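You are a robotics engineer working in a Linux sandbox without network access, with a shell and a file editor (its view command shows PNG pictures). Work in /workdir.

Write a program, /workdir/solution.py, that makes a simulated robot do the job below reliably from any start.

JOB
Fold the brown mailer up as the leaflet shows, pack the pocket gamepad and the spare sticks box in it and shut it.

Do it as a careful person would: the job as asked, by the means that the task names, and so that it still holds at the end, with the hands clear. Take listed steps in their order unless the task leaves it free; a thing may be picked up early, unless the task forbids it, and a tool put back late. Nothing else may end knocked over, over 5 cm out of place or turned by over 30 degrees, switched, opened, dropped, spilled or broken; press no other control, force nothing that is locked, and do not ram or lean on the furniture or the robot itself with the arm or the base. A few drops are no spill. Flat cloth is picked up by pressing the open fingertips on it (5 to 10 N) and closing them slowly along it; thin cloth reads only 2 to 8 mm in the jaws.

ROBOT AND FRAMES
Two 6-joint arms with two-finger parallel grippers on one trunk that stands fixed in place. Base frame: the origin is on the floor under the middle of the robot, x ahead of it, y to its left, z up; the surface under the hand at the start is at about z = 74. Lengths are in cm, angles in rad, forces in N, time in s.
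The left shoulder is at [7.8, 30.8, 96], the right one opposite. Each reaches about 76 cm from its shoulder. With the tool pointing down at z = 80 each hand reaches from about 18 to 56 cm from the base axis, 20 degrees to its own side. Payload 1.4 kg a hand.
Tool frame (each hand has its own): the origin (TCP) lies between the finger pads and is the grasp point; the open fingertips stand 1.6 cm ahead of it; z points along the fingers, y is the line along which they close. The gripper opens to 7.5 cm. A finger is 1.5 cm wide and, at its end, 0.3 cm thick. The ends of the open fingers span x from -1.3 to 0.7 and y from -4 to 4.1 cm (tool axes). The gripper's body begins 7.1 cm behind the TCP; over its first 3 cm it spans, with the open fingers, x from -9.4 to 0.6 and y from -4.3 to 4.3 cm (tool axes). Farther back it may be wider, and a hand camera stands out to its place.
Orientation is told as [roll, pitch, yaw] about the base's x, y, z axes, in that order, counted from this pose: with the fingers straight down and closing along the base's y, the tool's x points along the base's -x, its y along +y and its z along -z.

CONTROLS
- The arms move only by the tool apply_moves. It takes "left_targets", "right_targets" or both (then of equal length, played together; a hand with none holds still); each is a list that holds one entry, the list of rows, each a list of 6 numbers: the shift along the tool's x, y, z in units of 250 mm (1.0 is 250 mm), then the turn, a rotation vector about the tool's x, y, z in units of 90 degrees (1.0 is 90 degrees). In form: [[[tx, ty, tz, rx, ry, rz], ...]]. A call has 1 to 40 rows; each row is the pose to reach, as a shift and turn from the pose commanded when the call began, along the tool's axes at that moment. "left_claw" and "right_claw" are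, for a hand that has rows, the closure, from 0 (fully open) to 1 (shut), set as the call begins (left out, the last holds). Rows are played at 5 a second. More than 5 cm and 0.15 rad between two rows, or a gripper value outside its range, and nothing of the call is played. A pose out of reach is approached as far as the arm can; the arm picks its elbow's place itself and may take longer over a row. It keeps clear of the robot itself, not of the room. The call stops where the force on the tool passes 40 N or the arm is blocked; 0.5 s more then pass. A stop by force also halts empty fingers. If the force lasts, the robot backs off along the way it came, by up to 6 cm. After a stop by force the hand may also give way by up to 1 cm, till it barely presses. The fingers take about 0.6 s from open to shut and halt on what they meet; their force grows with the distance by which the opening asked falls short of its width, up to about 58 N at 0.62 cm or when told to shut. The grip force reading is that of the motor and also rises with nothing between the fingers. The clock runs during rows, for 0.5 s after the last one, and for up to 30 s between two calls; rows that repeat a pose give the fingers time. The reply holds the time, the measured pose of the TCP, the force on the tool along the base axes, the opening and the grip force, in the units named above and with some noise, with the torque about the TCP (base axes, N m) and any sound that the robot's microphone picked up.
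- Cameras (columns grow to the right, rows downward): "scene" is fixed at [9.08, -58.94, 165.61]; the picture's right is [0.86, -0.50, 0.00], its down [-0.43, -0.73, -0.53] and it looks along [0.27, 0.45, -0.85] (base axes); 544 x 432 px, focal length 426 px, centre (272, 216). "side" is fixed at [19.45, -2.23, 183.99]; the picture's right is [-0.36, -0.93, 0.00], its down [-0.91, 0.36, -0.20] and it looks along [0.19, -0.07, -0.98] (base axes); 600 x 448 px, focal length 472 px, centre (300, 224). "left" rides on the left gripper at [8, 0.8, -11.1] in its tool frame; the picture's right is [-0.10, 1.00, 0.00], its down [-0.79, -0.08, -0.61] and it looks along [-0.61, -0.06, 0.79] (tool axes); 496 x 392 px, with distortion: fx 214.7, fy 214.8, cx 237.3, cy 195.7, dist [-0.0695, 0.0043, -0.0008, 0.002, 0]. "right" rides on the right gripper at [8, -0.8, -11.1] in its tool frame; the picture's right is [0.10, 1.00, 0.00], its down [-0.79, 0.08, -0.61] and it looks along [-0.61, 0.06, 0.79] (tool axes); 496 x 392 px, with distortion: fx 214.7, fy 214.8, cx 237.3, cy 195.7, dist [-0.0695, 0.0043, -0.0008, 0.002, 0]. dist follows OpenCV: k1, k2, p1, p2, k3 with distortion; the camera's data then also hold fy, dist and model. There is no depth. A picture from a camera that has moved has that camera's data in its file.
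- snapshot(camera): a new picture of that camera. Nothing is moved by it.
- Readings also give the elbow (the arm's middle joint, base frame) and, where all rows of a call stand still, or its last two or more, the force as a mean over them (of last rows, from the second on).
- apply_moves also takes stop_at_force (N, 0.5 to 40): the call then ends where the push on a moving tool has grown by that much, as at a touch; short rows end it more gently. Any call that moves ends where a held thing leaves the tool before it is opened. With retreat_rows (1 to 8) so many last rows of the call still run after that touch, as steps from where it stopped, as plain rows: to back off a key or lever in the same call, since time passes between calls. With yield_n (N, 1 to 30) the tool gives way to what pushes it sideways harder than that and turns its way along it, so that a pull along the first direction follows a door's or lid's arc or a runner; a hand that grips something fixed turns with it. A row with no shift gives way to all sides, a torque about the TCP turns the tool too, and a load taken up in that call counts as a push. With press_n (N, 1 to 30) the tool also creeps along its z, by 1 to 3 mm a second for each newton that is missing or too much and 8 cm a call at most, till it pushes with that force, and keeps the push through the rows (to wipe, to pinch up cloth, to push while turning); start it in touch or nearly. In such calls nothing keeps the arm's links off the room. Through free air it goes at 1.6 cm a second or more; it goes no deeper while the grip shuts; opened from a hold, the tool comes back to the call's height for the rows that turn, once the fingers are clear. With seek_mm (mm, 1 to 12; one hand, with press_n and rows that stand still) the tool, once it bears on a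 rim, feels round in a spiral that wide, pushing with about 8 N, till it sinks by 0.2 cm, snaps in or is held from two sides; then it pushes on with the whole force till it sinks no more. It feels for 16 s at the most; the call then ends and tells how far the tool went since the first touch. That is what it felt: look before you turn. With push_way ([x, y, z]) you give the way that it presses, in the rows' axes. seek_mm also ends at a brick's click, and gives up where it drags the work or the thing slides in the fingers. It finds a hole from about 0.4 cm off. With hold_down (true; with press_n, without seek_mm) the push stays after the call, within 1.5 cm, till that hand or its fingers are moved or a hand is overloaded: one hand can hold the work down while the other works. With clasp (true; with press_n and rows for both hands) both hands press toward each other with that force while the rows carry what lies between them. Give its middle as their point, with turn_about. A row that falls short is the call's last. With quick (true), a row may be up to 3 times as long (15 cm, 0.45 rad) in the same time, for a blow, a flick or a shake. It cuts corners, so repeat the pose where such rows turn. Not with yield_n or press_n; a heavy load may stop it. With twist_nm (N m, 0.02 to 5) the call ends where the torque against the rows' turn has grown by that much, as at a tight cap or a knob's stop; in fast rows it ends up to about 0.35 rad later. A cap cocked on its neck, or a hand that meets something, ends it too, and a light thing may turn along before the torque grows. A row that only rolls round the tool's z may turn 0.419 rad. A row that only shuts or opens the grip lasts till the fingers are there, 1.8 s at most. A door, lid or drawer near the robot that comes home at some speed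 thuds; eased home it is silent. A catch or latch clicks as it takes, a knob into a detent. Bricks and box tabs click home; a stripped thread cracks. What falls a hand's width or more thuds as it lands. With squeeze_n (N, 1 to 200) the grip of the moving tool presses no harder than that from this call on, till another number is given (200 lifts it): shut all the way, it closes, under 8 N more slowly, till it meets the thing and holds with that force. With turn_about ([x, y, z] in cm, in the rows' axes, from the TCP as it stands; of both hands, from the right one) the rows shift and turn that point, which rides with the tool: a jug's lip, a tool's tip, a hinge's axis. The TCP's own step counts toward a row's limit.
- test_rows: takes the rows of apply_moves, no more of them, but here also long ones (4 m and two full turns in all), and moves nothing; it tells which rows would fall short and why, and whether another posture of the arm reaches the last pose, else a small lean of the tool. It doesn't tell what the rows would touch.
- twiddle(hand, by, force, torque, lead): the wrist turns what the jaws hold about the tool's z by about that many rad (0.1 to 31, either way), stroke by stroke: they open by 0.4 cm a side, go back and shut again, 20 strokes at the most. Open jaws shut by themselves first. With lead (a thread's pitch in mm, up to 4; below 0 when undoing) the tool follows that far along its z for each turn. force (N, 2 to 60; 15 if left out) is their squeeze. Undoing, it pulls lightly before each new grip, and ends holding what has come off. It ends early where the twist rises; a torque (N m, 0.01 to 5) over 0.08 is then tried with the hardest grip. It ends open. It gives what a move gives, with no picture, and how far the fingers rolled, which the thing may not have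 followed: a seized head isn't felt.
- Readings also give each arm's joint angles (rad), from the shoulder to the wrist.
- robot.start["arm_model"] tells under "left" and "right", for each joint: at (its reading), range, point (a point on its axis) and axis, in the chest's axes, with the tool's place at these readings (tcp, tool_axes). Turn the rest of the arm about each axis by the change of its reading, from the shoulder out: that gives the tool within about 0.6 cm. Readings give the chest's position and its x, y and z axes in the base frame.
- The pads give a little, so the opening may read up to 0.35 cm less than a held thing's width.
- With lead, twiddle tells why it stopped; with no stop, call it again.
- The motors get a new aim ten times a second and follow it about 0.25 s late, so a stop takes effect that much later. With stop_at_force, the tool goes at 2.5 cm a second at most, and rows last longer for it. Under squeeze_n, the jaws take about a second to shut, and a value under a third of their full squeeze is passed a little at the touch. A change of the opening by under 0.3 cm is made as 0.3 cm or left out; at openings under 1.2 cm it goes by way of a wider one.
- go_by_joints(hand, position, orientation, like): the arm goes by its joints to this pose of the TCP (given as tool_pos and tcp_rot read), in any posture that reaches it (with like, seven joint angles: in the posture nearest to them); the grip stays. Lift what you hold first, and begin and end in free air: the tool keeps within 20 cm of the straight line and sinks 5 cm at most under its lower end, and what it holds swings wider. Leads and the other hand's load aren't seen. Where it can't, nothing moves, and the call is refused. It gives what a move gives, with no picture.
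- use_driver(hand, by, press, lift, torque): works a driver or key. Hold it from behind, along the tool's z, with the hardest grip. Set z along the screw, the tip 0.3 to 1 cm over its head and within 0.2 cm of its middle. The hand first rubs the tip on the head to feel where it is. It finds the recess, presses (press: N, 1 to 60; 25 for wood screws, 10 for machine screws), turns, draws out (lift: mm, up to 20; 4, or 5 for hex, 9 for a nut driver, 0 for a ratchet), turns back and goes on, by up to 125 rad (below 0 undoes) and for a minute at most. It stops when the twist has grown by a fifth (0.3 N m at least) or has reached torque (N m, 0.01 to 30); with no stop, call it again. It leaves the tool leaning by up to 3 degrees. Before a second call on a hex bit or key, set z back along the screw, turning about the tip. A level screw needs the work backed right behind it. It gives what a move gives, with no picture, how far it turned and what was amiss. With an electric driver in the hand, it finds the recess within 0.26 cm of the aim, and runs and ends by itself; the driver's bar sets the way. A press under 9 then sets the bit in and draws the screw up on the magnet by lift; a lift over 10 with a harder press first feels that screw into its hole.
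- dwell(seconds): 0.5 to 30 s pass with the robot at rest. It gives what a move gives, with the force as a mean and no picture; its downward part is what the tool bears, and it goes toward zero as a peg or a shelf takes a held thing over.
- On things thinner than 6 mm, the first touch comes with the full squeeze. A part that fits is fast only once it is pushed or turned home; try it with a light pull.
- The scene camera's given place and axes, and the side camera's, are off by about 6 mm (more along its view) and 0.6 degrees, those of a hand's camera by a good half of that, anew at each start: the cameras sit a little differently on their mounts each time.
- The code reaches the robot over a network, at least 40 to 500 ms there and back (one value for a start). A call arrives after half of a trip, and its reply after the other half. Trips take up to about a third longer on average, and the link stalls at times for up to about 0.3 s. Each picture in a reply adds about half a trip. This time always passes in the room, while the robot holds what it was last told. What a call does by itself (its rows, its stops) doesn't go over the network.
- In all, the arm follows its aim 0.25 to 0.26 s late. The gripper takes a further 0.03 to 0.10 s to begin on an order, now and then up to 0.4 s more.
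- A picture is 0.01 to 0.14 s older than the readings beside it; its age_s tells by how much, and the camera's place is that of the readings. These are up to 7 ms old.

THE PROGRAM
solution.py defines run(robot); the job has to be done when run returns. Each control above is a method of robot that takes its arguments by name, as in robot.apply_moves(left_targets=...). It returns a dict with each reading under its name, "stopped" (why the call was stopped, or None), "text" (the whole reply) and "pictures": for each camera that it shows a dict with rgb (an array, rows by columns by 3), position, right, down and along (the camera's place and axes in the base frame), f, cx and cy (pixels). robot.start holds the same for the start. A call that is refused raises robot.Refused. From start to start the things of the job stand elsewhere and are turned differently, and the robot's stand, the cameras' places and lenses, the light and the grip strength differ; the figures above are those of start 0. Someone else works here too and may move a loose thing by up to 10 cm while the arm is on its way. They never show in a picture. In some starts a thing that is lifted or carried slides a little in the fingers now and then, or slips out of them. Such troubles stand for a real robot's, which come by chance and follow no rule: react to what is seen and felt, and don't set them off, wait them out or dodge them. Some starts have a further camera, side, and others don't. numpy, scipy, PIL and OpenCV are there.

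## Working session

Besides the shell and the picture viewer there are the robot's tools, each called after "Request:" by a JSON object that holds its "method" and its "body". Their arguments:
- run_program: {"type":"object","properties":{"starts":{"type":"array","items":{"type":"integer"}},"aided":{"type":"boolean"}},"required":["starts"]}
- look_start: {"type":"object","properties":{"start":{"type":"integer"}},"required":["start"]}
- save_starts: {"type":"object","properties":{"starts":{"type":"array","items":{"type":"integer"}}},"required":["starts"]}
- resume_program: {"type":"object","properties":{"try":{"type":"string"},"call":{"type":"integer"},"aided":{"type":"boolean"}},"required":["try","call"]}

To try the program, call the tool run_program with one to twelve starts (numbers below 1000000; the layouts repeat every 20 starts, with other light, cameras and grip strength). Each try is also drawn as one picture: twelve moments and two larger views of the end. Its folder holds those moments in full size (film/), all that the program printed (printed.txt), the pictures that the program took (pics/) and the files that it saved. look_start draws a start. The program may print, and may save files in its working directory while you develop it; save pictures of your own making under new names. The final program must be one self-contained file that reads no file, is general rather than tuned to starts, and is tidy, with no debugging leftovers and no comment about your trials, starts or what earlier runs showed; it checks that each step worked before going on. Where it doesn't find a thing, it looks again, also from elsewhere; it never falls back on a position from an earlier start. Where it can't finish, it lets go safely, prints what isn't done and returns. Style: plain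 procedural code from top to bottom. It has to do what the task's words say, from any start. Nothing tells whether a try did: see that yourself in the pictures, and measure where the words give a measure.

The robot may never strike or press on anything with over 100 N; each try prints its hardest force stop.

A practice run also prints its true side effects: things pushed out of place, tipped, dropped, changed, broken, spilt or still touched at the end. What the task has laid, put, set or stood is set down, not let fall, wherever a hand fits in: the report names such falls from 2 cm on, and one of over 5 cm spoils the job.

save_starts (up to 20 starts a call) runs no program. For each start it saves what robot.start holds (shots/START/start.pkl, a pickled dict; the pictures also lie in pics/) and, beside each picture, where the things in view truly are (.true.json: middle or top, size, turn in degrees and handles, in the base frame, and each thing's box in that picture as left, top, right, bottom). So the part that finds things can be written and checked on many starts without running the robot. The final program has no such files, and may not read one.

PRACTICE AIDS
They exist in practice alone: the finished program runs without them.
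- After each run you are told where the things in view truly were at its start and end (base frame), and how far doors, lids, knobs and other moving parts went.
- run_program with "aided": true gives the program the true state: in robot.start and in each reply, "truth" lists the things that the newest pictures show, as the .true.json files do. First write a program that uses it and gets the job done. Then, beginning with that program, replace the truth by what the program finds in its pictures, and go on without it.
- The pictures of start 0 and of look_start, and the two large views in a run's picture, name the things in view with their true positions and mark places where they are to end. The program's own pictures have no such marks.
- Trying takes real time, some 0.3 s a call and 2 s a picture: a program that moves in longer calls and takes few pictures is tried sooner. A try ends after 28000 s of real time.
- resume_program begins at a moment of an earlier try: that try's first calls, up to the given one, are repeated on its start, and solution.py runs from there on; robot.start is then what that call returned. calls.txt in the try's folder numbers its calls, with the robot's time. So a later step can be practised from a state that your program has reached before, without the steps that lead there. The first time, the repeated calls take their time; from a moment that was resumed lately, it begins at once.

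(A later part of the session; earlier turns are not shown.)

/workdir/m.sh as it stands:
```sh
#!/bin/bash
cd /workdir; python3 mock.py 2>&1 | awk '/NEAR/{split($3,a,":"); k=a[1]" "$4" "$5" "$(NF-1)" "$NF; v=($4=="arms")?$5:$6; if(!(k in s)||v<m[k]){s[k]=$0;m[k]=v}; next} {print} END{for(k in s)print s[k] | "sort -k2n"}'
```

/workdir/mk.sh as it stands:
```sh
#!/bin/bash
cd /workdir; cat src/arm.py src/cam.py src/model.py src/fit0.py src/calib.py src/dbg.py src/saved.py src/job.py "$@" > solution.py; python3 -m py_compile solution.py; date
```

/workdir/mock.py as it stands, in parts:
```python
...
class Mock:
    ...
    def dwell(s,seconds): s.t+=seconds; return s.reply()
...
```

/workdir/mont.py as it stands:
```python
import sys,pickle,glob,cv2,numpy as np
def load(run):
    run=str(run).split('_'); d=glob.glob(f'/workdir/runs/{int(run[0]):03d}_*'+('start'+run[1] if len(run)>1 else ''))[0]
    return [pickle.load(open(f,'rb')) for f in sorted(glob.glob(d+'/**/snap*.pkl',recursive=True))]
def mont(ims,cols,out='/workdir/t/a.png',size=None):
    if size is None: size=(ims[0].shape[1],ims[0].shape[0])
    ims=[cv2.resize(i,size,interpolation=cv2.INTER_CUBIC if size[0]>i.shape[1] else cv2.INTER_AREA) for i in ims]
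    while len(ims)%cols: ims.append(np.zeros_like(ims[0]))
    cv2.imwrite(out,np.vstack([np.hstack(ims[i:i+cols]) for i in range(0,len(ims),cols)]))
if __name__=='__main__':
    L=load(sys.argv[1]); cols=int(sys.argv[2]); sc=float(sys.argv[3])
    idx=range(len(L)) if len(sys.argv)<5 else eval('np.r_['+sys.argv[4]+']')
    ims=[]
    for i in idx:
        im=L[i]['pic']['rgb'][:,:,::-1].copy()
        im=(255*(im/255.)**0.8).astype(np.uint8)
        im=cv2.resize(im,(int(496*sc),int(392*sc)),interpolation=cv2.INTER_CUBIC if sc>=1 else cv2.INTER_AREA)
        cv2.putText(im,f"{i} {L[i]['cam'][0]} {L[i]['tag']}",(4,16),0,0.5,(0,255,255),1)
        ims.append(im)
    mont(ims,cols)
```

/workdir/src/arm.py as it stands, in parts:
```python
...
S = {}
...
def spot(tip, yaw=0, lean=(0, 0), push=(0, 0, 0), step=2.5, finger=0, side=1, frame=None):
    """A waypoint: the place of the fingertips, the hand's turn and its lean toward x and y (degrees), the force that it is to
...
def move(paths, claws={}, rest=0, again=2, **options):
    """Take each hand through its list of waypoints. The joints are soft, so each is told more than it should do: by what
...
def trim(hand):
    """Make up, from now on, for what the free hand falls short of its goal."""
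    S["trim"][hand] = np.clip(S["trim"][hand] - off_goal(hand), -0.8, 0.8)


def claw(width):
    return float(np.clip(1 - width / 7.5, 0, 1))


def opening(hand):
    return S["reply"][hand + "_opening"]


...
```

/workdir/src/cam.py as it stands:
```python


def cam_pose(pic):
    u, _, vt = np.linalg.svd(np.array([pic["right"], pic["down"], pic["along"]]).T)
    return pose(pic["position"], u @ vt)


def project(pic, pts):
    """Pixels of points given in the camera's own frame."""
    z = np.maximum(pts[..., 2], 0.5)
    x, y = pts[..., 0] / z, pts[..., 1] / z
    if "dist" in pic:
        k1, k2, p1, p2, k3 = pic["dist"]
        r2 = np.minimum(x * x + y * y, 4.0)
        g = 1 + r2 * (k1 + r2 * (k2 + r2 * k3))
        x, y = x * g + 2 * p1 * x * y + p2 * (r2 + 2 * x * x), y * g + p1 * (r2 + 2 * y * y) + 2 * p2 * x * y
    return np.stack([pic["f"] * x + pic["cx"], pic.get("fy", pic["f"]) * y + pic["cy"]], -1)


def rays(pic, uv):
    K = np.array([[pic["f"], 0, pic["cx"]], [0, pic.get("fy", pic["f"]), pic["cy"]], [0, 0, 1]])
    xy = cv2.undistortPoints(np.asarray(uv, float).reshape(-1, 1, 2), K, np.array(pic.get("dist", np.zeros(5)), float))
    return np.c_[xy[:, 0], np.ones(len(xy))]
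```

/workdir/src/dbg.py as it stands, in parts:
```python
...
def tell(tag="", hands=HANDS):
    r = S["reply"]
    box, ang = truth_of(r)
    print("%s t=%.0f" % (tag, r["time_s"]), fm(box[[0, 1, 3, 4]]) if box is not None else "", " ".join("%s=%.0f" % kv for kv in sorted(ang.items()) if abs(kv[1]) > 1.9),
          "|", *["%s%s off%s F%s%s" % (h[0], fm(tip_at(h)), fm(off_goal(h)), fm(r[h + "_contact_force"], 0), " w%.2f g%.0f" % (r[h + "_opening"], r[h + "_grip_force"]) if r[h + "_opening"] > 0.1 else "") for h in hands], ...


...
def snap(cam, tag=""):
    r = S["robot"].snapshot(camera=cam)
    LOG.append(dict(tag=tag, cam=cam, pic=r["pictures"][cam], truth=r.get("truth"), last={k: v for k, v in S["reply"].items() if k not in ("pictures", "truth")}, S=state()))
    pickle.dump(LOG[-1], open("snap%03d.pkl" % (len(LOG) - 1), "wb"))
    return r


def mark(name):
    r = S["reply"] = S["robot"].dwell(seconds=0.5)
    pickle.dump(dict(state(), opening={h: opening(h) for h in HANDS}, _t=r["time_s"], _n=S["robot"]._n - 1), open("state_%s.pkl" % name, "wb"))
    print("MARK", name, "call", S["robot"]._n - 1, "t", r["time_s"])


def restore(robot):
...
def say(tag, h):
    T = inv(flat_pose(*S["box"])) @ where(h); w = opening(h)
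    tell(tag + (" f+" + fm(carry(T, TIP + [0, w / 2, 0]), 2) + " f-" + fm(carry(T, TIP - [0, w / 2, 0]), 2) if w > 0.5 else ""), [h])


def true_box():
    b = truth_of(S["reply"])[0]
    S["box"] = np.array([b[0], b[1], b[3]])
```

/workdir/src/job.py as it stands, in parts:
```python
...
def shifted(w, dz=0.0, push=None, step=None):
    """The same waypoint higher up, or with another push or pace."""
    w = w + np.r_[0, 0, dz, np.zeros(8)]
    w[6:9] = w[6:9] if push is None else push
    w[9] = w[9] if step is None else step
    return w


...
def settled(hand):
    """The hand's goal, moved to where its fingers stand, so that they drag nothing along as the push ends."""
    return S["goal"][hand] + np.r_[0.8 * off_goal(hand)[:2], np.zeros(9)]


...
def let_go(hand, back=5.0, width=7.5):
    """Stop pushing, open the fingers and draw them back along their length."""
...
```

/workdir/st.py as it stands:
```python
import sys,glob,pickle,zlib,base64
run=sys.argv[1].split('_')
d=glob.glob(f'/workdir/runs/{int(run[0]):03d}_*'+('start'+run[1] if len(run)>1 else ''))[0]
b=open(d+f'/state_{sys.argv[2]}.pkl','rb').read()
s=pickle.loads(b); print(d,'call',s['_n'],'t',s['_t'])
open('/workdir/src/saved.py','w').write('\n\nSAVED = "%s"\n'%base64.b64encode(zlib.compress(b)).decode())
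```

Request:
{"method": "resume_program", "body": {"try": "037_start12", "call": 182, "aided": true}}

```text
start 12: the program ran to its end; ended at 463 s after 25 calls; force stops 1, the hardest at 40 N; side effects: pk mailer lid is still touched; pk mailer left dust is still touched; pk mailer right side is still touched; pk mailer right inner is still touched; picture: runs/042_start12/film.png
truly, at the start (base frame, cm): brown mailer middle [32.8, -0.5, 74.1], turned -87.0 degrees; pocket gamepad middle [43.8, 21.8, 74.8], turned -158.0 degrees; brown mailer inside top [33.2, -0.5, 74.3], turned -87.0 degrees; spare sticks box middle [45.4, -32.0, 75.0], turned -119.0 degrees; brown mailer right wall top middle [33.5, -17.0, 74.1], turned to 0.0 degrees (shut 90.0, open 0.0); brown mailer right inner wall middle [33.6, -20.4, 74.1], turned to 0.0 degrees (shut 90.0, open 0.0); brown mailer left wall top middle [32.0, 15.9, 74.1], turned to 0.0 degrees (shut 90.0, open 0.0); brown mailer right outer wall middle [33.3, -13.5, 74.1], turned to -0.0 degrees (shut 90.0, open 0.0); brown mailer left inner wall middle [31.9, 19.4, 74.1], turned to 0.0 degrees (shut 90.0, open 0.0); brown mailer left outer wall middle [32.2, 12.5, 74.1], turned to -0.0 degrees (shut 90.0, open 0.0); brown mailer left back ear middle [40.9, 11.8, 74.1], turned to 0.0 degrees (shut 90.0, open 0.0); brown mailer right back ear middle [41.9, -12.1, 74.1], turned to 0.0 degrees (shut 90.0, open 0.0); brown mailer right front ear middle [24.6, -12.9, 74.1], turned to -0.0 degrees (shut 90.0, open 0.0); brown mailer left front ear middle [23.6, 11.1, 74.1], turned to -0.0 degrees (shut 90.0, open 0.0); brown mailer left lid wing middle [49.8, 11.3, 74.1], turned to 0.0 degrees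 (shut 90.0, open 0.0); brown mailer right lid wing middle [50.7, -10.8, 74.1], turned to 0.0 degrees (shut 90.0, open 0.0)
truly, at the end (base frame, cm): brown mailer middle [38.1, -2.1, 74.1], turned -86.0 degrees; pocket gamepad middle [46.7, 22.2, 74.8], turned -157.0 degrees; brown mailer inside top [38.5, -2.1, 74.3], turned -86.0 degrees; spare sticks box middle [45.4, -32.0, 75.0], turned -119.0 degrees; brown mailer right inner wall middle [38.7, -10.8, 77.6], turned to 99.9 degrees (shut 90.0, open 0.0); brown mailer right front ear middle [35.3, -11.8, 77.4], turned to 90.0 degrees (shut 90.0, open 0.0); brown mailer right outer wall middle [38.8, -11.9, 77.3], turned to 90.4 degrees (shut 90.0, open 0.0); brown mailer left lid wing middle [43.0, 9.3, 86.0], turned to 1.3 degrees (shut 90.0, open 0.0); brown mailer right wall top middle [38.8, -11.5, 80.6], turned to 72.0 degrees (shut 90.0, open 0.0); brown mailer right back ear middle [42.0, -11.3, 77.2], turned to 90.0 degrees (shut 90.0, open 0.0); brown mailer lid middle [43.8, -1.7, 85.9], turned to 1.1 degrees (shut 90.0, open 0.0); brown mailer left back ear middle [40.6, 7.8, 77.2], turned to 84.8 degrees (shut 90.0, open 0.0); brown mailer front wall middle [32.1, -2.6, 77.3], turned to 83.6 degrees (shut 90.0, open 0.0); brown mailer right lid wing middle [44.6, -12.7, 86.0], turned to 1.0 degrees (shut 90.0, open 0.0); brown mailer back wall middle [43.8, -1.7, 77.3], turned to 89.0 degrees (shut 90.0, open 0.0); brown mailer tuck flap middle [43.8, -1.7, 94.2], turned to 0.4 degrees (shut 90.0, open 0.0)
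truly, parts that move: brown mailer right wall top turns from 90 (shut) to 0 (open) degrees: 0 at the start, -0.1 to 90.5 on the way, 72 at the end; brown mailer right inner wall turns from 90 (shut) to 0 (open) degrees: 0 at the start, 0 to 99.9 on the way, 99.9 at the end; brown mailer left wall top turns from 90 (shut) to 0 (open) degrees: 0 at the start, 0 to 0.5 on the way, 0.5 at the end; brown mailer right outer wall turns from 90 (shut) to 0 (open) degrees: -0 at the start, -0 to 90.4 on the way, 90.4 at the end; brown mailer left inner wall turns from 90 (shut) to 0 (open) degrees: 0 at the start, 0 to 18.8 on the way, 18.8 at the end; brown mailer left outer wall turns from 90 (shut) to 0 (open) degrees: -0 at the start, -0 to 1.5 on the way, 1.1 at the end; brown mailer left back ear turns from 90 (shut) to 0 (open) degrees: 0 at the start, 0 to 84.9 on the way, 84.8 at the end; brown mailer right back ear turns from 90 (shut) to 0 (open) degrees: 0 at the start, 0 to 90.1 on the way, 90 at the end
ol passed its limit at 40 N (the readings are from after the stop); the commanded pose is now the measured one
under t=440 (37.8,-2.4,4.0,6.0) back=84 backL=85 frontL=82 frontR=84 | r(-1.4,-22.5,0.4) off(0.0,0.0,0.0) F(1,-1,0)
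down t=442 (38.2,-1.8,4.0,0.0) back=89 backL=85 backR=86 frontL=82 frontR=84 innerR=11 outerR=13 topR=12 wingL=2 | l(5.6,8.5,11.5) off(0.0,0.7,-0.0) F(-1,5,9) w0.23 g59 r(-0.9,-20.4,4.2) off(0.3,-0.7,-0.1) F(-1,-4,1)
72 t=445 (38.1,-1.8,4.0,0.0) back=89 backL=85 backR=86 frontL=82 frontR=84 innerR=8 outerR=56 topR=30 wingL=2 | r(-1.0,-12.7,9.6) off(0.2,0.0,0.2) F(3,-2,-1)
open f+(-1.09,-12.51,9.45) f-(-0.55,-17.94,6.94) t=447 (38.1,-1.8,4.0,0.0) back=89 backL=85 backR=87 frontL=82 frontR=84 innerR=5 outerR=62 topR=24 wingL=2 | r(-1.1,-12.5,9.4) off(0.1,0.3,0.1) F(0,-1,3) w6.01 g0
135 f+(-1.30,-7.26,9.09) f-(-0.78,-12.69,6.68) t=449 (38.1,-1.8,4.0,0.0) back=89 backL=85 backR=90 frontL=82 frontR=90 innerR=10 outerR=90 topR=35 wingL=2 | r(-1.3,-7.2,9.1) off(-0.1,-0.1,-0.2) F(-2,-3,2) w5.97 g0
178 f+(-1.27,-5.82,6.60) f-(-0.85,-11.34,4.26) t=450 (38.1,-1.8,4.0,0.0) back=89 backL=85 backR=90 front=82 frontR=90 innerR=27 outerR=90 topR=73 wingL=2 | r(-1.3,-5.8,6.6) off(-0.0,-0.7,-0.4) F(-0,-3,4) w6.01 g0
200 f+(-1.12,-5.39,5.26) f-(-0.81,-10.29,3.80) t=452 (38.1,-1.8,4.0,0.0) back=89 backL=85 backR=90 front=83 frontR=90 innerR=39 outerR=90 topR=80 wingL=2 | r(-1.1,-5.4,5.3) off(0.1,-0.2,-0.0) F(0,-1,3) w5.12 g0
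222 f+(-1.02,-6.03,3.89) f-(-0.91,-10.11,3.32) t=453 (38.1,-1.9,4.0,0.0) back=89 backL=85 backR=89 front=84 frontR=89 innerR=52 outerR=89 topR=89 wingL=2 | r(-1.0,-6.0,3.9) off(0.2,-0.0,0.1) F(-3,-1,3) w4.12 g1
240 f+(-1.06,-6.99,2.84) f-(-1.07,-10.13,2.86) t=454 (38.1,-1.9,4.0,0.0) back=89 backL=85 backR=89 front=84 frontR=89 innerR=70 outerR=89 topR=90 | r(-1.1,-7.0,2.8) off(0.1,-0.0,0.0) F(-2,-2,2) w3.14 g1
MARK 240 call 20 t 455.5
move cut short: stopped in row 2 (right hand): the held thing left the tool; the commanded pose is now the measured one
1.8 f+(-1.12,-7.70,2.75) f-(-1.11,-9.52,2.72) t=458 (38.1,-2.1,4.0,0.0) back=89 backL=85 backR=89 front=84 frontR=89 innerR=90 outerR=89 topR=79 | r(-1.1,-8.6,2.7) off(0.1,0.6,0.1) F(1,0,1) w1.82 g1
pinch f+(-1.03,-8.04,2.73) f-(-1.03,-9.53,2.71) t=461 (38.1,-2.1,4.0,0.0) back=89 backL=85 backR=90 front=84 frontR=90 innerR=98 outerR=90 topR=73 | r(-1.0,-8.8,2.7) off(0.1,0.7,0.3) F(-2,0,6) w1.49 g16
['time_s: 461.2', 'stops so far: 1, the hardest at 40 N']
MARK pinched call 25 t 463.1
```

```bash
cd /workdir && head -12 runs/042_start12/printed.txt | cut -c1-250 | sed 's/backL=8. //; s/frontL=8. //; s/ wingL=10//; s/ innerL=19//'
```

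```text
closing f+(7.10,7.79,11.36) f-(4.59,7.77,11.35) t=433 (37.9,-2.8,3.0,0.0) back=84 frontR=84 | l(5.8,7.8,11.4) off(-0.2,-0.0,-0.1) F(2,-0,-1) w2.51 g0
gripped t=434 (37.9,-2.7,3.0,0.0) back=88 frontR=84 lid=3 wingL=2 | l(5.5,7.8,11.4) off(-0.0,-0.0,-0.1) F(4,1,0) w0.23 g60
held t=435 (37.9,-2.7,3.0,0.0) back=88 frontR=84 lid=3 wingL=2 | l(5.5,7.8,11.4) off(-0.0,-0.0,-0.1) F(-0,1,9) w0.23 g59
MARK held call 8 t 436.7
tipped t=439 (37.8,-2.5,3.0,6.0) back=84 wingL=2 | l(5.3,9.0,12.8) off(-0.2,0.2,-0.2) F(3,-1,-2) w0.23 g59 r(-1.3,-24.9,2.0) off(-0.1,0.1,0.0) F(-3,2,1)
move cut short: stopped in row 4 (right hand): the force on the tool passed its limit at 40 N (the readings are from after the stop); the commanded pose is now the measured one
under t=440 (37.8,-2.4,4.0,6.0) back=84 frontR=84 | r(-1.4,-22.5,0.4) off(0.0,0.0,0.0) F(1,-1,0)
down t=442 (38.2,-1.8,4.0,0.0) back=89 backR=86 frontR=84 innerR=11 outerR=13 topR=12 wingL=2 | l(5.6,8.5,11.5) off(0.0,0.7,-0.0) F(-1,5,9) w0.23 g59 r(-0.9,-20.4,4.2) off(0.3,-0.7,-0.1) F(-1,-4,1)
72 t=445 (38.1,-1.8,4.0,0.0) back=89 backR=86 frontR=84 innerR=8 outerR=56 topR=30 wingL=2 | r(-1.0,-12.7,9.6) off(0.2,0.0,0.2) F(3,-2,-1)
open f+(-1.09,-12.51,9.45) f-(-0.55,-17.94,6.94) t=447 (38.1,-1.8,4.0,0.0) back=89 backR=87 frontR=84 innerR=5 outerR=62 topR=24 wingL=2 | r(-1.1,-12.5,9.4) off(0.1,0.3,0.1) F(0,-1,3) w6.01 g0
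135 f+(-1.30,-7.26,9.09) f-(-0.78,-12.69,6.68) t=449 (38.1,-1.8,4.0,0.0) back=89 backR=90 frontR=90 innerR=10 outerR=90 topR=35 wingL=2 | r(-1.3,-7.2,9.1) off(-0.1,-0.1,-0.2) F(-2,-3,2) w5.97 g0
178 f+(-1.27,-5.82,6.60) f-(-0.85,-11.34,4.26) t=450 (38.1,-1.8,4.0,0.0) back=89 backR=90 front=82 frontR=90 innerR=27 outerR=90 topR=73 wingL=2 | r(-1.3,-5.8,6.6) off(-0.0,-0.7,-0.4) F(-0,-3,4) w6.01 g0
```

```bash
cd /workdir && cat > src/e16.py <<'EOF'


def look(tag):
    snap("scene"); S["reply"] = S["robot"].dwell(seconds=0.5); tell(tag)


def txt():
    print([l for l in S["reply"]["text"].split("\n") if not l.startswith(("left", "right", "chest", "time", "stops so"))])


def run(robot):
    restore(robot)
    hand = "right"
    at = lambda y, z, push=(0, 0, 0): spot((-1.2, y, z), 0, (-23, 0), push, 1.0, side=-1)
    move({hand: [at(9.45, 2.4)]}, {hand: 1}, rest=4, squeeze_n=200); say("hard", hand); txt()
    if opening(hand) > 1.0:
        move({hand: [at(9.0, 2.4), at(9.0, 1.0)]}, {hand: claw(2.2)}); say("lower", hand)
        move({hand: [at(9.45, 1.0)]}, {hand: 1}, rest=4); say("hard", hand); txt()
    snap(hand)
    mark("hard")
    move({hand: [shifted(settled(hand), 0, 0)]}, {hand: claw(2.2)}, rest=2); say("open", hand); txt()
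    let_go("right", 7, 3.0); say("free", "right")
    let_go("left", 10)
    move({"right": [spot((-2, 22, 12), 0, (-20, 10), side=-1)]})
    look("side"); true_box()
    mark("side")
EOF
python3 st.py 42 pinched; ./mk.sh src/e16.py; ./m.sh
```

```text
/workdir/runs/042_start12 call 25 t 463.1
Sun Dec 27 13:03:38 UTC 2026
mock ok: time 15 calls 15
  NEAR 2 run:867 left card 0.1 f2+1 tuck
  NEAR 2 run:867 right card 0.1 f1-1 frontR
  NEAR 6 let_go:618<run:874 left card 0.1 f2+1 tuck
```

Request:
{"method": "resume_program", "body": {"try": "042_start12", "call": 207, "aided": true}}

```text
start 12: the program ran to its end; ended at 480 s after 13 calls; force stops 1, the hardest at 40 N; side effects: none; picture: runs/043_start12/film.png
truly, at the start (base frame, cm): brown mailer middle [32.8, -0.5, 74.1], turned -87.0 degrees; pocket gamepad middle [43.8, 21.8, 74.8], turned -158.0 degrees; brown mailer inside top [33.2, -0.5, 74.3], turned -87.0 degrees; spare sticks box middle [45.4, -32.0, 75.0], turned -119.0 degrees; brown mailer right wall top middle [33.5, -17.0, 74.1], turned to 0.0 degrees (shut 90.0, open 0.0); brown mailer right inner wall middle [33.6, -20.4, 74.1], turned to 0.0 degrees (shut 90.0, open 0.0); brown mailer left wall top middle [32.0, 15.9, 74.1], turned to 0.0 degrees (shut 90.0, open 0.0); brown mailer right outer wall middle [33.3, -13.5, 74.1], turned to -0.0 degrees (shut 90.0, open 0.0); brown mailer left inner wall middle [31.9, 19.4, 74.1], turned to 0.0 degrees (shut 90.0, open 0.0); brown mailer left outer wall middle [32.2, 12.5, 74.1], turned to -0.0 degrees (shut 90.0, open 0.0); brown mailer left back ear middle [40.9, 11.8, 74.1], turned to 0.0 degrees (shut 90.0, open 0.0); brown mailer right back ear middle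 [41.9, -12.1, 74.1], turned to 0.0 degrees (shut 90.0, open 0.0); brown mailer right front ear middle [24.6, -12.9, 74.1], turned to -0.0 degrees (shut 90.0, open 0.0); brown mailer left front ear middle [23.6, 11.1, 74.1], turned to -0.0 degrees (shut 90.0, open 0.0); brown mailer left lid wing middle [49.8, 11.3, 74.1], turned to 0.0 degrees (shut 90.0, open 0.0); brown mailer right lid wing middle [50.7, -10.8, 74.1], turned to 0.0 degrees (shut 90.0, open 0.0)
truly, at the end (base frame, cm): brown mailer middle [38.0, -2.2, 74.1], turned -85.0 degrees; pocket gamepad middle [46.7, 22.2, 74.8], turned -157.0 degrees; brown mailer inside top [38.4, -2.1, 74.3], turned -85.0 degrees; spare sticks box middle [45.4, -32.0, 75.0], turned -119.0 degrees; brown mailer left lid wing middle [42.7, 9.3, 86.0], turned to 7.1 degrees (shut 90.0, open 0.0); brown mailer right lid wing middle [44.7, -12.7, 86.0], turned to 1.0 degrees (shut 90.0, open 0.0); brown mailer right wall top middle [38.7, -11.7, 80.6], turned to 73.9 degrees (shut 90.0, open 0.0); brown mailer right outer wall middle [38.8, -12.0, 77.3], turned to 89.7 degrees (shut 90.0, open 0.0); brown mailer right front ear middle [35.2, -11.9, 77.4], turned to 89.5 degrees (shut 90.0, open 0.0); brown mailer tuck flap middle [44.0, -1.7, 94.2], turned to 0.4 degrees (shut 90.0, open 0.0); brown mailer right inner wall middle [38.7, -11.3, 77.5], turned to 105.2 degrees (shut 90.0, open 0.0); brown mailer left back ear middle [40.4, 7.8, 77.2], turned to 84.8 degrees (shut 90.0, open 0.0); brown mailer right back ear middle [42.0, -11.4, 77.2], turned to 89.5 degrees (shut 90.0, open 0.0); brown mailer lid middle [43.9, -1.7, 85.9], turned to 1.2 degrees (shut 90.0, open 0.0); brown mailer left inner wall middle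 [36.3, 17.5, 75.3], turned to 19.7 degrees (shut 90.0, open 0.0); brown mailer left front ear middle [33.6, 7.3, 77.4], turned to 82.1 degrees (shut 90.0, open 0.0)
truly, parts that move: brown mailer right wall top turns from 90 (shut) to 0 (open) degrees: 0 at the start, -0.1 to 90.5 on the way, 73.9 at the end; brown mailer right inner wall turns from 90 (shut) to 0 (open) degrees: 0 at the start, 0 to 106.9 on the way, 105.2 at the end; brown mailer left wall top turns from 90 (shut) to 0 (open) degrees: 0 at the start, 0 to 0.5 on the way, 0.5 at the end; brown mailer right outer wall turns from 90 (shut) to 0 (open) degrees: -0 at the start, -0 to 90.4 on the way, 89.7 at the end; brown mailer left inner wall turns from 90 (shut) to 0 (open) degrees: 0 at the start, 0 to 19.7 on the way, 19.7 at the end; brown mailer left outer wall turns from 90 (shut) to 0 (open) degrees: -0 at the start, -0 to 1.5 on the way, 1.1 at the end; brown mailer left back ear turns from 90 (shut) to 0 (open) degrees: 0 at the start, 0 to 84.9 on the way, 84.8 at the end; brown mailer right back ear turns from 90 (shut) to 0 (open) degrees: 0 at the start, 0 to 90.1 on the way, 89.5 at the end
hard f+(-1.12,-8.82,2.64) f-(-1.12,-9.68,2.64) t=465 (38.1,-2.1,4.0,0.0) back=88 backL=85 backR=90 front=84 frontR=90 innerR=107 lid=2 outerR=90 topR=73 | r(-1.1,-9.2,2.6) off(0.1,0.2,0.2) F(0,2,6) w0.86 g59
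[]
MARK hard call 3 t 466.7
open f+(-1.39,-8.18,2.28) f-(-1.37,-10.33,2.30) t=468 (38.1,-2.1,4.0,0.0) back=88 backL=85 backR=90 front=84 frontR=90 innerR=106 lid=2 outerR=90 topR=73 | r(-1.4,-9.3,2.3) off(-0.3,0.0,-0.1) F(-1,-1,0) w2.15 g0
[]
free f+(-4.07,-7.51,8.98) f-(-4.06,-10.55,8.99) t=471 (38.1,-2.2,4.0,0.0) back=88 backL=85 backR=90 front=84 frontR=90 innerR=106 lid=2 outerR=90 topR=74 | r(-4.1,-9.0,9.0) off(-0.0,0.2,0.1) F(3,1,-1) w3.04 g0
side t=479 (38.0,-2.2,5.0,0.0) backL=85 backR=90 frontL=82 frontR=90 innerL=20 innerR=105 outerR=90 topR=74 wingL=7 | l(5.2,15.7,17.7) off(-0.1,-0.1,-0.2) F(-0,-0,-2) w7.49 g0 r(-1.8,-21.9,11.9) off(0.2,0.1,-0.1) F(-3,-0,0) w3.04 g0
MARK side call 13 t 479.9
```

```bash
cd /workdir && python3 - <<'EOF'
import pickle
L=pickle.load(open('/workdir/runs/043_start12/snap000.pkl','rb'))
print(L['last'].keys()); print(L['last']['text'])
for t in L['truth']:
    if 'right' in t['name']: print({k:v for k,v in t.items() if k not in('box',)})
EOF
tail -16 runs/043_start12/calls.txt | cut -c1-200; grep -rhi "click\|sound\|thud" runs/*/printed.txt runs/*/calls.txt | cut -c1-150 | sort | uniq -c | head; python3 mont.py 43 2 1.4
```

```text
dict_keys(['stopped', 'text', 'time_s', 'left_tool_pos', 'left_tcp_rot', 'left_contact_force', 'left_mean force', 'left_torque', 'left_opening', 'left_grip_force', 'left_joint angles', 'left_elbow', 'right_tool_pos', 'right_tcp_rot', 'right_contact_force', 'right_mean force', 'right_torque', 'right_opening', 'right_grip_force', 'right_joint angles', 'right_elbow', "right joints allow a turn about the tool's z of", 'chest position', 'chest axes', 'stops so far'])
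time_s: 464.9
left_tool_pos: [43.11, 6.81, 86.07]
left_tcp_rot: [0.005, -0.835, -1.468]
left_contact_force: [-0.6, 3.6, 10.4]
left_mean force: [0.06, 2.69, 9.99]
left_torque: [-0.01, 0.04, -0.01]
left_opening: 0.23
left_grip_force: 59.2
left_joint angles: [0.368, 0.449, 0.0, 1.888, 0.335, 0.853, -0.918]
left_elbow: [18.61, 25.21, 119.8]
right_tool_pos: [37.12, -11.86, 77.99]
right_tcp_rot: [0.006, -0.395, 0.094]
right_contact_force: [0.1, 1.8, 6.1]
right_mean force: [-0.28, 1.73, 6.0]
right_torque: [-0.17, 0.07, 0.03]
right_opening: 0.86
right_grip_force: 59.1
right_joint angles: [0.553, 0.449, 0.0, 2.149, 0.187, 1.737, 0.428]
right_elbow: [17.39, -22.91, 119.82]
right joints allow a turn about the tool's z of: [1.571, -2.618]
chest position: [-0.02, 0.02, 95.99]
chest axes: [[1.0, 0.0, 0.0002], [0.0, 1.0, -0.0001], [-0.0002, 0.0001, 1.0]]
stops so far: 1, the hardest at 40 N
{'name': 'brown mailer right inner wall', 'centre': [38.8, -11.3, 77.5], 'handles': [[38.8, -11.3, 75.2]], 'moves': 'turns', 'axis': [-1.0, -0.07, 0.0], 'pivot': [38.8, -11.3, 80.6], 'now': 106.9, 'shut_open': [90.0, 0.0]}
{'name': 'brown mailer right outer wall', 'centre': [38.8, -12.0, 77.3], 'moves': 'turns', 'axis': [-1.0, -0.07, 0.0], 'pivot': [38.8, -11.9, 74.1], 'now': 89.9, 'shut_open': [90.0, 0.0]}
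{'name': 'brown mailer right front ear', 'centre': [35.3, -11.9, 77.4], 'handles': [[37.3, -11.8, 77.3]], 'moves': 'turns', 'axis': [-0.11, -0.01, 0.99], 'pivot': [32.8, -12.0, 77.4], 'now': 89.5, 'shut_open': [90.0, 0.0]}
{'name': 'brown mailer right wall top', 'centre': [38.8, -11.6, 80.6], 'moves': 'turns', 'axis': [-1.0, -0.07, 0.0], 'pivot': [38.8, -12.0, 80.4], 'now': 73.3, 'shut_open': [90.0, 0.0]}
{'name': 'brown mailer right back ear', 'centre': [42.0, -11.4, 77.3], 'handles': [[40.1, -11.5, 76.9]], 'moves': 'turns', 'axis': [-0.04, 0.0, -1.0], 'pivot': [44.5, -11.2, 77.4], 'now': 89.5, 'shut_open': [90.0, 0.0]}
{'name': 'brown mailer right lid wing', 'centre': [44.7, -12.7, 86.0], 'handles': [[44.8, -15.0, 87.1]], 'moves': 'turns', 'axis': [0.01, 0.0, -1.0], 'pivot': [44.5, -10.4, 85.8], 'now': 1.0, 'shut_open': [90.0, 0.0]}
205 461.2 s apply_moves
206 461.7 s snapshot
207 463.1 s dwell
208 464.9 s apply_moves
209 465.3 s snapshot
210 466.7 s dwell
211 468.1 s apply_moves
212 469.4 s apply_moves
213 470.7 s apply_moves
214 472.0 s apply_moves
215 473.2 s apply_moves
216 474.8 s apply_moves
217 476.8 s apply_moves
218 477.1 s snapshot
219 478.6 s dwell
220 479.9 s dwell
```

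View /workdir/t/a.png

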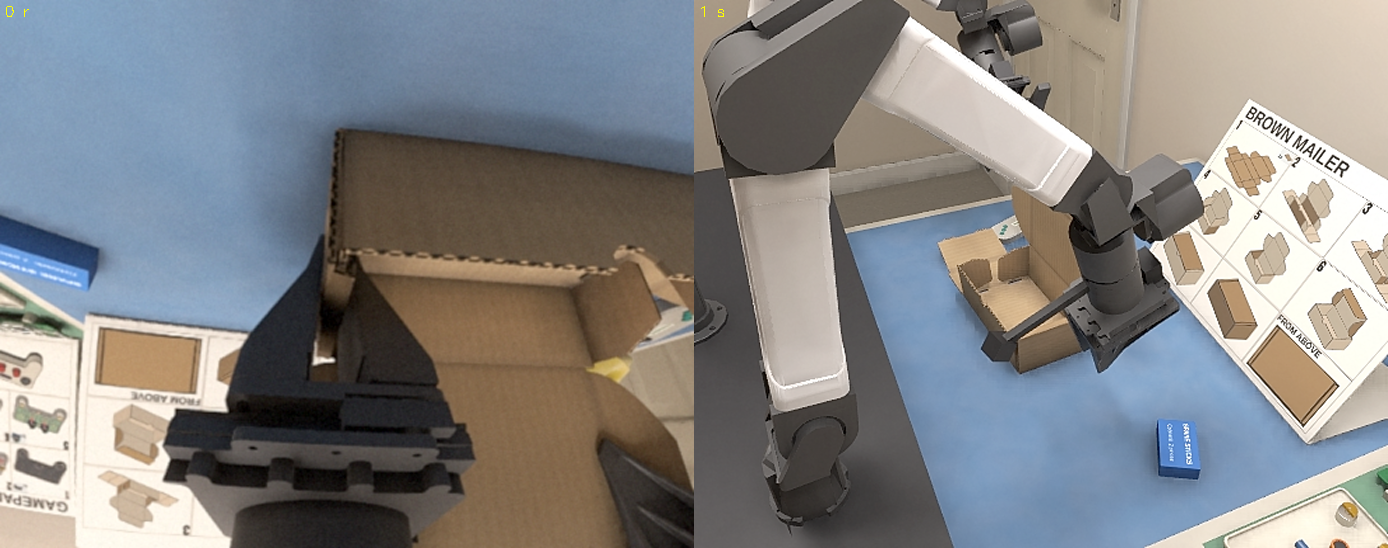

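```bash
cd /workdir && cat > src/e16.py <<'EOF'


def txt():
    print([l for l in S["reply"]["text"].split("\n") if not l.startswith(("left_", "right_", "chest", "time", "stops so")) and "joints allow" not in l])


def run(robot):
    restore(robot)
    hand = "right"
    at = lambda y, z, push=0: spot((-1.2, y, z), 0, (-23, 0), (0, 0, -push), 1.0, side=-1)
    move({hand: [shifted(at(15, 10), step=2.5), at(9.35, 8)]}, {hand: 1}); snap(hand); txt()
    trim(hand)
    move({hand: [at(9.35, 7.3), shifted(at(9.35, 6.6), step=0.4)]}); say("touch", hand); txt()
    for f in (6, 12, 20):
        move({hand: [at(9.35, 6.6, f)]}, rest=2); say("press", hand); txt()
    move({hand: [at(9.35, 6.6), at(9.35, 9)]}, rest=2); say("up", hand); txt()
    S["reply"] = robot.dwell(seconds=5); say("later", hand)
    mark("pressed")
EOF
python3 st.py 43 side; ./mk.sh src/e16.py; ./m.sh
```

```text
/workdir/runs/043_start12 call 13 t 479.9
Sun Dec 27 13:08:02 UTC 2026
mock ok: time 18 calls 11
```

Request:
{"method": "resume_program", "body": {"try": "043_start12", "call": 220, "aided": true}}

```text
start 12: the program ran to its end; ended at 499 s after 9 calls; force stops 0; side effects: none; picture: runs/044_start12/film.png
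truly, at the start (base frame, cm): brown mailer middle [32.8, -0.5, 74.1], turned -87.0 degrees; pocket gamepad middle [43.8, 21.8, 74.8], turned -158.0 degrees; brown mailer inside top [33.2, -0.5, 74.3], turned -87.0 degrees; spare sticks box middle [45.4, -32.0, 75.0], turned -119.0 degrees; brown mailer right wall top middle [33.5, -17.0, 74.1], turned to 0.0 degrees (shut 90.0, open 0.0); brown mailer right inner wall middle [33.6, -20.4, 74.1], turned to 0.0 degrees (shut 90.0, open 0.0); brown mailer left wall top middle [32.0, 15.9, 74.1], turned to 0.0 degrees (shut 90.0, open 0.0); brown mailer right outer wall middle [33.3, -13.5, 74.1], turned to -0.0 degrees (shut 90.0, open 0.0); brown mailer left inner wall middle [31.9, 19.4, 74.1], turned to 0.0 degrees (shut 90.0, open 0.0); brown mailer left outer wall middle [32.2, 12.5, 74.1], turned to -0.0 degrees (shut 90.0, open 0.0); brown mailer left back ear middle [40.9, 11.8, 74.1], turned to 0.0 degrees (shut 90.0, open 0.0); brown mailer right back ear middle [41.9, -12.1, 74.1], turned to 0.0 degrees (shut 90.0, open 0.0); brown mailer right front ear middle [24.6, -12.9, 74.1], turned to -0.0 degrees (shut 90.0, open 0.0); brown mailer left front ear middle [23.6, 11.1, 74.1], turned to -0.0 degrees (shut 90.0, open 0.0); brown mailer left lid wing middle [49.8, 11.3, 74.1], turned to 0.0 degrees (shut 90.0, open 0.0); brown mailer right lid wing middle [50.7, -10.8, 74.1], turned to 0.0 degrees (shut 90.0, open 0.0)
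truly, at the end (base frame, cm): brown mailer middle [38.0, -2.2, 74.1], turned -85.0 degrees; pocket gamepad middle [46.7, 22.2, 74.8], turned -157.0 degrees; brown mailer inside top [38.4, -2.2, 74.3], turned -85.0 degrees; spare sticks box middle [45.4, -32.0, 75.0], turned -119.0 degrees; brown mailer right wall top middle [38.9, -11.7, 80.4], turned to 93.7 degrees (shut 90.0, open 0.0); brown mailer right inner wall middle [38.8, -11.4, 77.3], turned to 85.6 degrees (shut 90.0, open 0.0); brown mailer right lid wing middle [44.9, -12.7, 86.0], turned to 1.0 degrees (shut 90.0, open 0.0); brown mailer right outer wall middle [38.9, -12.1, 77.3], turned to 89.6 degrees (shut 90.0, open 0.0); brown mailer right front ear middle [35.6, -12.0, 77.3], turned to 89.5 degrees (shut 90.0, open 0.0); brown mailer left lid wing middle [42.7, 9.2, 86.0], turned to 7.1 degrees (shut 90.0, open 0.0); brown mailer lid middle [44.0, -1.7, 85.9], turned to 1.1 degrees (shut 90.0, open 0.0); brown mailer front wall middle [32.3, -2.8, 77.3], turned to 87.9 degrees (shut 90.0, open 0.0); brown mailer back wall middle [43.8, -1.7, 77.3], turned to 87.9 degrees (shut 90.0, open 0.0); brown mailer tuck flap middle [44.1, -1.7, 94.2], turned to 0.4 degrees (shut 90.0, open 0.0); brown mailer left back ear middle [40.4, 7.7, 77.3], turned to 84.7 degrees (shut 90.0, open 0.0); brown mailer left inner wall middle [36.3, 17.4, 75.3], turned to 19.7 degrees (shut 90.0, open 0.0)
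truly, parts that move: brown mailer right wall top turns from 90 (shut) to 0 (open) degrees: 0 at the start, 0 to 94.8 on the way, 93.7 at the end; brown mailer right inner wall turns from 90 (shut) to 0 (open) degrees: 0 at the start, 0 to 106.9 on the way, 85.6 at the end; brown mailer left wall top turns from 90 (shut) to 0 (open) degrees: 0 at the start, 0 to 0.5 on the way, 0.5 at the end; brown mailer right outer wall turns from 90 (shut) to 0 (open) degrees: -0 at the start, -0 to 90.3 on the way, 89.6 at the end; brown mailer left inner wall turns from 90 (shut) to 0 (open) degrees: 0 at the start, 0 to 19.7 on the way, 19.7 at the end; brown mailer left outer wall turns from 90 (shut) to 0 (open) degrees: -0 at the start, -0 to -0 on the way, -0 at the end; brown mailer left back ear turns from 90 (shut) to 0 (open) degrees: 0 at the start, 0 to 84.8 on the way, 84.7 at the end; brown mailer right back ear turns from 90 (shut) to 0 (open) degrees: 0 at the start, 0 to 0 on the way, 0 at the end
[]
touch t=484 (38.0,-2.2,5.0,0.0) back=88 backL=85 front=84 frontR=90 innerL=20 innerR=101 outerR=90 topR=78 wingL=7 | r(-1.1,-9.3,7.0) off(0.1,0.1,0.4) F(0,-0,2)
[]
press t=486 (38.0,-2.3,5.0,0.0) back=88 backL=85 front=88 frontR=90 innerL=20 innerR=96 outerR=90 topR=83 wingL=7 | r(-1.2,-9.2,6.8) off(0.0,0.2,0.2) F(1,1,8) heard: click, click
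['heard: click, click']
press t=488 (38.0,-2.3,5.0,0.0) back=88 backL=85 front=88 frontR=90 innerL=20 innerR=90 outerR=90 topR=90 wingL=7 | r(-1.1,-9.2,6.7) off(0.1,0.1,0.1) F(1,0,17)
[]
press t=489 (38.0,-2.3,5.0,0.0) back=88 backL=85 front=88 frontR=90 innerL=20 innerR=86 outerR=90 topR=95 wingL=7 | r(-1.5,-9.2,6.1) off(-0.3,0.1,-0.5) F(2,1,26)
[]
up t=492 (38.0,-2.2,5.0,0.0) back=88 backL=85 front=88 frontR=90 innerL=20 innerR=86 outerR=90 topR=94 wingL=7 | r(-1.1,-8.9,9.1) off(0.0,0.4,0.1) F(0,0,-1)
[]
later t=498 (38.0,-2.2,5.0,0.0) back=88 backL=85 front=88 frontR=90 innerL=20 innerR=86 outerR=90 topR=94 wingL=7 | r(-1.0,-8.9,9.2) off(0.1,0.5,0.2) F(1,-0,-1)
MARK pressed call 9 t 499.2
```

```bash
cd /workdir && cat geo.py | head -60; cat src/e12.py; python3 - <<'EOF'
import json
for t in json.load(open('/workdir/shots/12/pics/000_side.true.json')) if False else []: pass
import glob
f=glob.glob('/workdir/shots/12/pics/*side*.true.json')[0]
d=json.load(open(f))
for t in (d if isinstance(d,list) else d.get('things',d)):
    if 'mailer' not in t['name']: print(t)
EOF
```

```text
import numpy as np
from scipy.spatial import ConvexHull, cKDTree
import lib0 as L
from lib0 import pose,carry,inv,fk,S,rot
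def surf(V,d=0.5):
    V=np.array(V,float); out=[]
    for t in ConvexHull(V).simplices:
        a,b,c=V[t]; n=int(max(np.linalg.norm(a-b),np.linalg.norm(a-c),np.linalg.norm(b-c))/d)+1
        i,j=np.meshgrid(np.arange(n+1),np.arange(n+1)); k=i+j<=n
        out.append(a+np.outer(i[k]/n,b-a)+np.outer(j[k]/n,c-a))
    P=np.vstack(out); _,u=np.unique(np.round(P/(d*0.8)).astype(int),axis=0,return_index=True)
    return np.vstack([P[u],V])
def box(x,y,z): return [(a,b,c) for a in x for b in y for c in z]
def cyl(ax,c,r,lo,hi):
    t=np.arange(12)*np.pi/6; o=[]
    for e in (lo,hi):
        P=np.zeros((12,3)); P[:,(ax+1)%3]=r*np.cos(t); P[:,(ax+2)%3]=r*np.sin(t); P[:,ax]=e; o.append(P+c)
    return np.vstack(o)
FING=[[(.55,0,1.6),(-.5,0,1.6),(.55,.2,1.6),(-.5,.2,1.6),(.6,0,-1),(.6,.7,-1),(-2.5,0,-1),(-2.5,.3,-1)],
      [(.6,0,-1),(.6,.7,-1),(-2.5,0,-1),(-2.5,.3,-1),(.6,0,-5.2),(.6,2.5,-5.2),(-5.6,0,-5.2),(-5.6,2.2,-5.2)],
      box((-9,.6),(0,2.5),(-5.2,-6.3))]
BODY={'plate':box((-8.6,-.3),(-4.2,4.2),(-6.8,-8.8)),'motor':cyl(2,(-4.4,0,0),2.9,-8.8,-19.3),
      'stick':box((-2,8.5),(-.5,.5),(-11.8,-12.8))}
def camera(h): return carry(pose((8.9,.8*L.SIDE[h],-12.2),rot('y',-37.6)),box((-1.25,1.25),(-1.25,1.25),(-1.25,1.25)))
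L5={'j6':cyl(0,(0,0,-7.4),3,3.5,8.6),'j5':cyl(1,(0,0,0),3.1,-3.6,3.6),'neck':box((-1,4.5),(-3,3),(0,-4.5))}
FORE={'fore':box((0,22),(-3.2,3.2),(-2.3,2.3))}
_c={}
def pieces(h,q,opening=0.0,T=None):
    N,p,a=fk(h,q)
    G=np.eye(4) if T is None else T@inv(N)
    out={}
    for k,V in enumerate(FING):
        for s in (1,-1): out['f%d%+d'%(k,s)]=(N@pose((0,s*opening/2,0),np.diag([1,s,1])),V)
    for k,V in BODY.items(): out[k]=(N,V)
    out['cam'+h[0]]=(N,camera(h))
    x=a[4]*L.SIDE[h]; y=a[3]; F=pose(p[3],np.c_[x,y,np.cross(x,y)])
    for k,V in L5.items(): out[k]=(F,V)
    x=p[2]-p[3]; x/=np.linalg.norm(x); x=L.expm(a[3]*0.2)@x
    out['fore']=(pose(p[3],np.c_[x,y,np.cross(x,y)]),FORE['fore'])
    return {k:(G@F,V) for k,(F,V) in out.items()}
def cloud(h,q,opening=0.0,T=None):
    P=[];N=[]
    for k,(F,V) in pieces(h,q,opening,T).items():
        if k not in _c: _c[k]=surf(V,0.3 if k[:2]=='f0' else 0.6)
        P.append(carry(F,_c[k])); N+=[k]*len(_c[k])
    return np.vstack(P),np.array(N)
def arm_gap(A,B):
    d,i=cKDTree(B[0]).query(A[0],distance_upper_bound=8); k=np.argmin(d)
    return (d[k],A[1][k],B[1][i[k]]) if np.isfinite(d[k]) else (8,'','')
TR=[16.0,78.5,85.3]
def trunk_gap(A,TR=TR):
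    P=A[0]; d=np.hypot(np.maximum(P[:,0]-TR[0],0),np.maximum(np.maximum(TR[1]-P[:,2],P[:,2]-TR[2]),0)); k=np.argmin(d)
    return d[k],A[1][k]


def look(tag):
    snap("scene"); S["reply"] = S["robot"].dwell(seconds=0.5); tell(tag)


def run(robot):
    restore(robot)
    S["angles"] = dict(back=41, front=14)
    move({"right": [spot((-2, 24, 12), 0, (0, 15), side=-1)], "left": [spot((-1, 20, 9), 0)]})
    print(crack("left", (-1, 22.9), (0, 1), 46, -10))
    move({"right": [spot((-1, 20, 9), 0, side=-1)], "left": [spot((-2, 24, 12), 0, (0, 15))]})
    print(crack("right", (-1, 22.9), (0, 1), 46, -10))
    move({"right": [spot((-2, 16, 12), 0, side=-1), spot((-5, 16, 12), 75, side=-1)], "left": [spot((0, 16, 12), -90, (0, 30))]})
    look("sides"); true_box()
    mark("sides")
    crease_front("right")
    move({"right": [spot((-2, 18, 14), 70, side=-1), spot((2, 20, 17), 70, side=-1)], "left": [spot((0, 18, 12), 0, (0, 10)), spot((0, 17, 9), 75, (9, 30))]}, {"right": 1})
    look("front"); true_box()
    mark("front")
    crease_back("right")
    move({"right": [spot((8, 19, 17), 70, (0, 10), side=-1), spot((6, 21, 9), 72, (-10, 30), side=-1)], "left": [spot((-1, 22, 10), 0, (-5, 15)), spot((0, 16, 10), -90, (-4, 31))]}, {"left": 1})
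    look("back"); true_box()
    mark("back")
    fold_ears("right")
    look("ears"); true_box()
    move({"left": [spot((-2, 22, 12), 0, (-10, 10)), spot((4, 21, 9), 72, (-10, 30))],
          "right": [spot((-2, 22, 12), 0, (-10, 10), side=-1), spot((0, 16, 10), -90, (-4, 31), side=-1)]})
    fold_ears("left")
    move({"right": [spot((-2, 20, 12), -90, (-4, 20), side=-1)], "left": [spot((-2, 22, 10), 0, (-5, 6))]})
    look("ears"); true_box()
    mark("ears")
    roll_side("left")
    move({"right": [spot((-2, 20, 12), -90, (-4, 20), side=-1)], "left": [spot((-2, 20, 12), 0, (-20, 10))]})
    look("side"); true_box()
    mark("side")
{'name': 'pocket gamepad', 'centre': [43.8, 21.8, 74.8], 'size': [12.0, 5.0, 1.7], 'yaw': -158.0, 'tilt': 0, 'foot_top_z': [74.0, 75.7], 'box': [185, 128, 223, 186]}
{'name': 'spare sticks box', 'centre': [45.4, -32.0, 75.0], 'size': [7.0, 4.5, 2.0], 'yaw': -119.0, 'tilt': 0, 'foot_top_z': [74.0, 76.0], 'box': [452, 275, 489, 325]}
```

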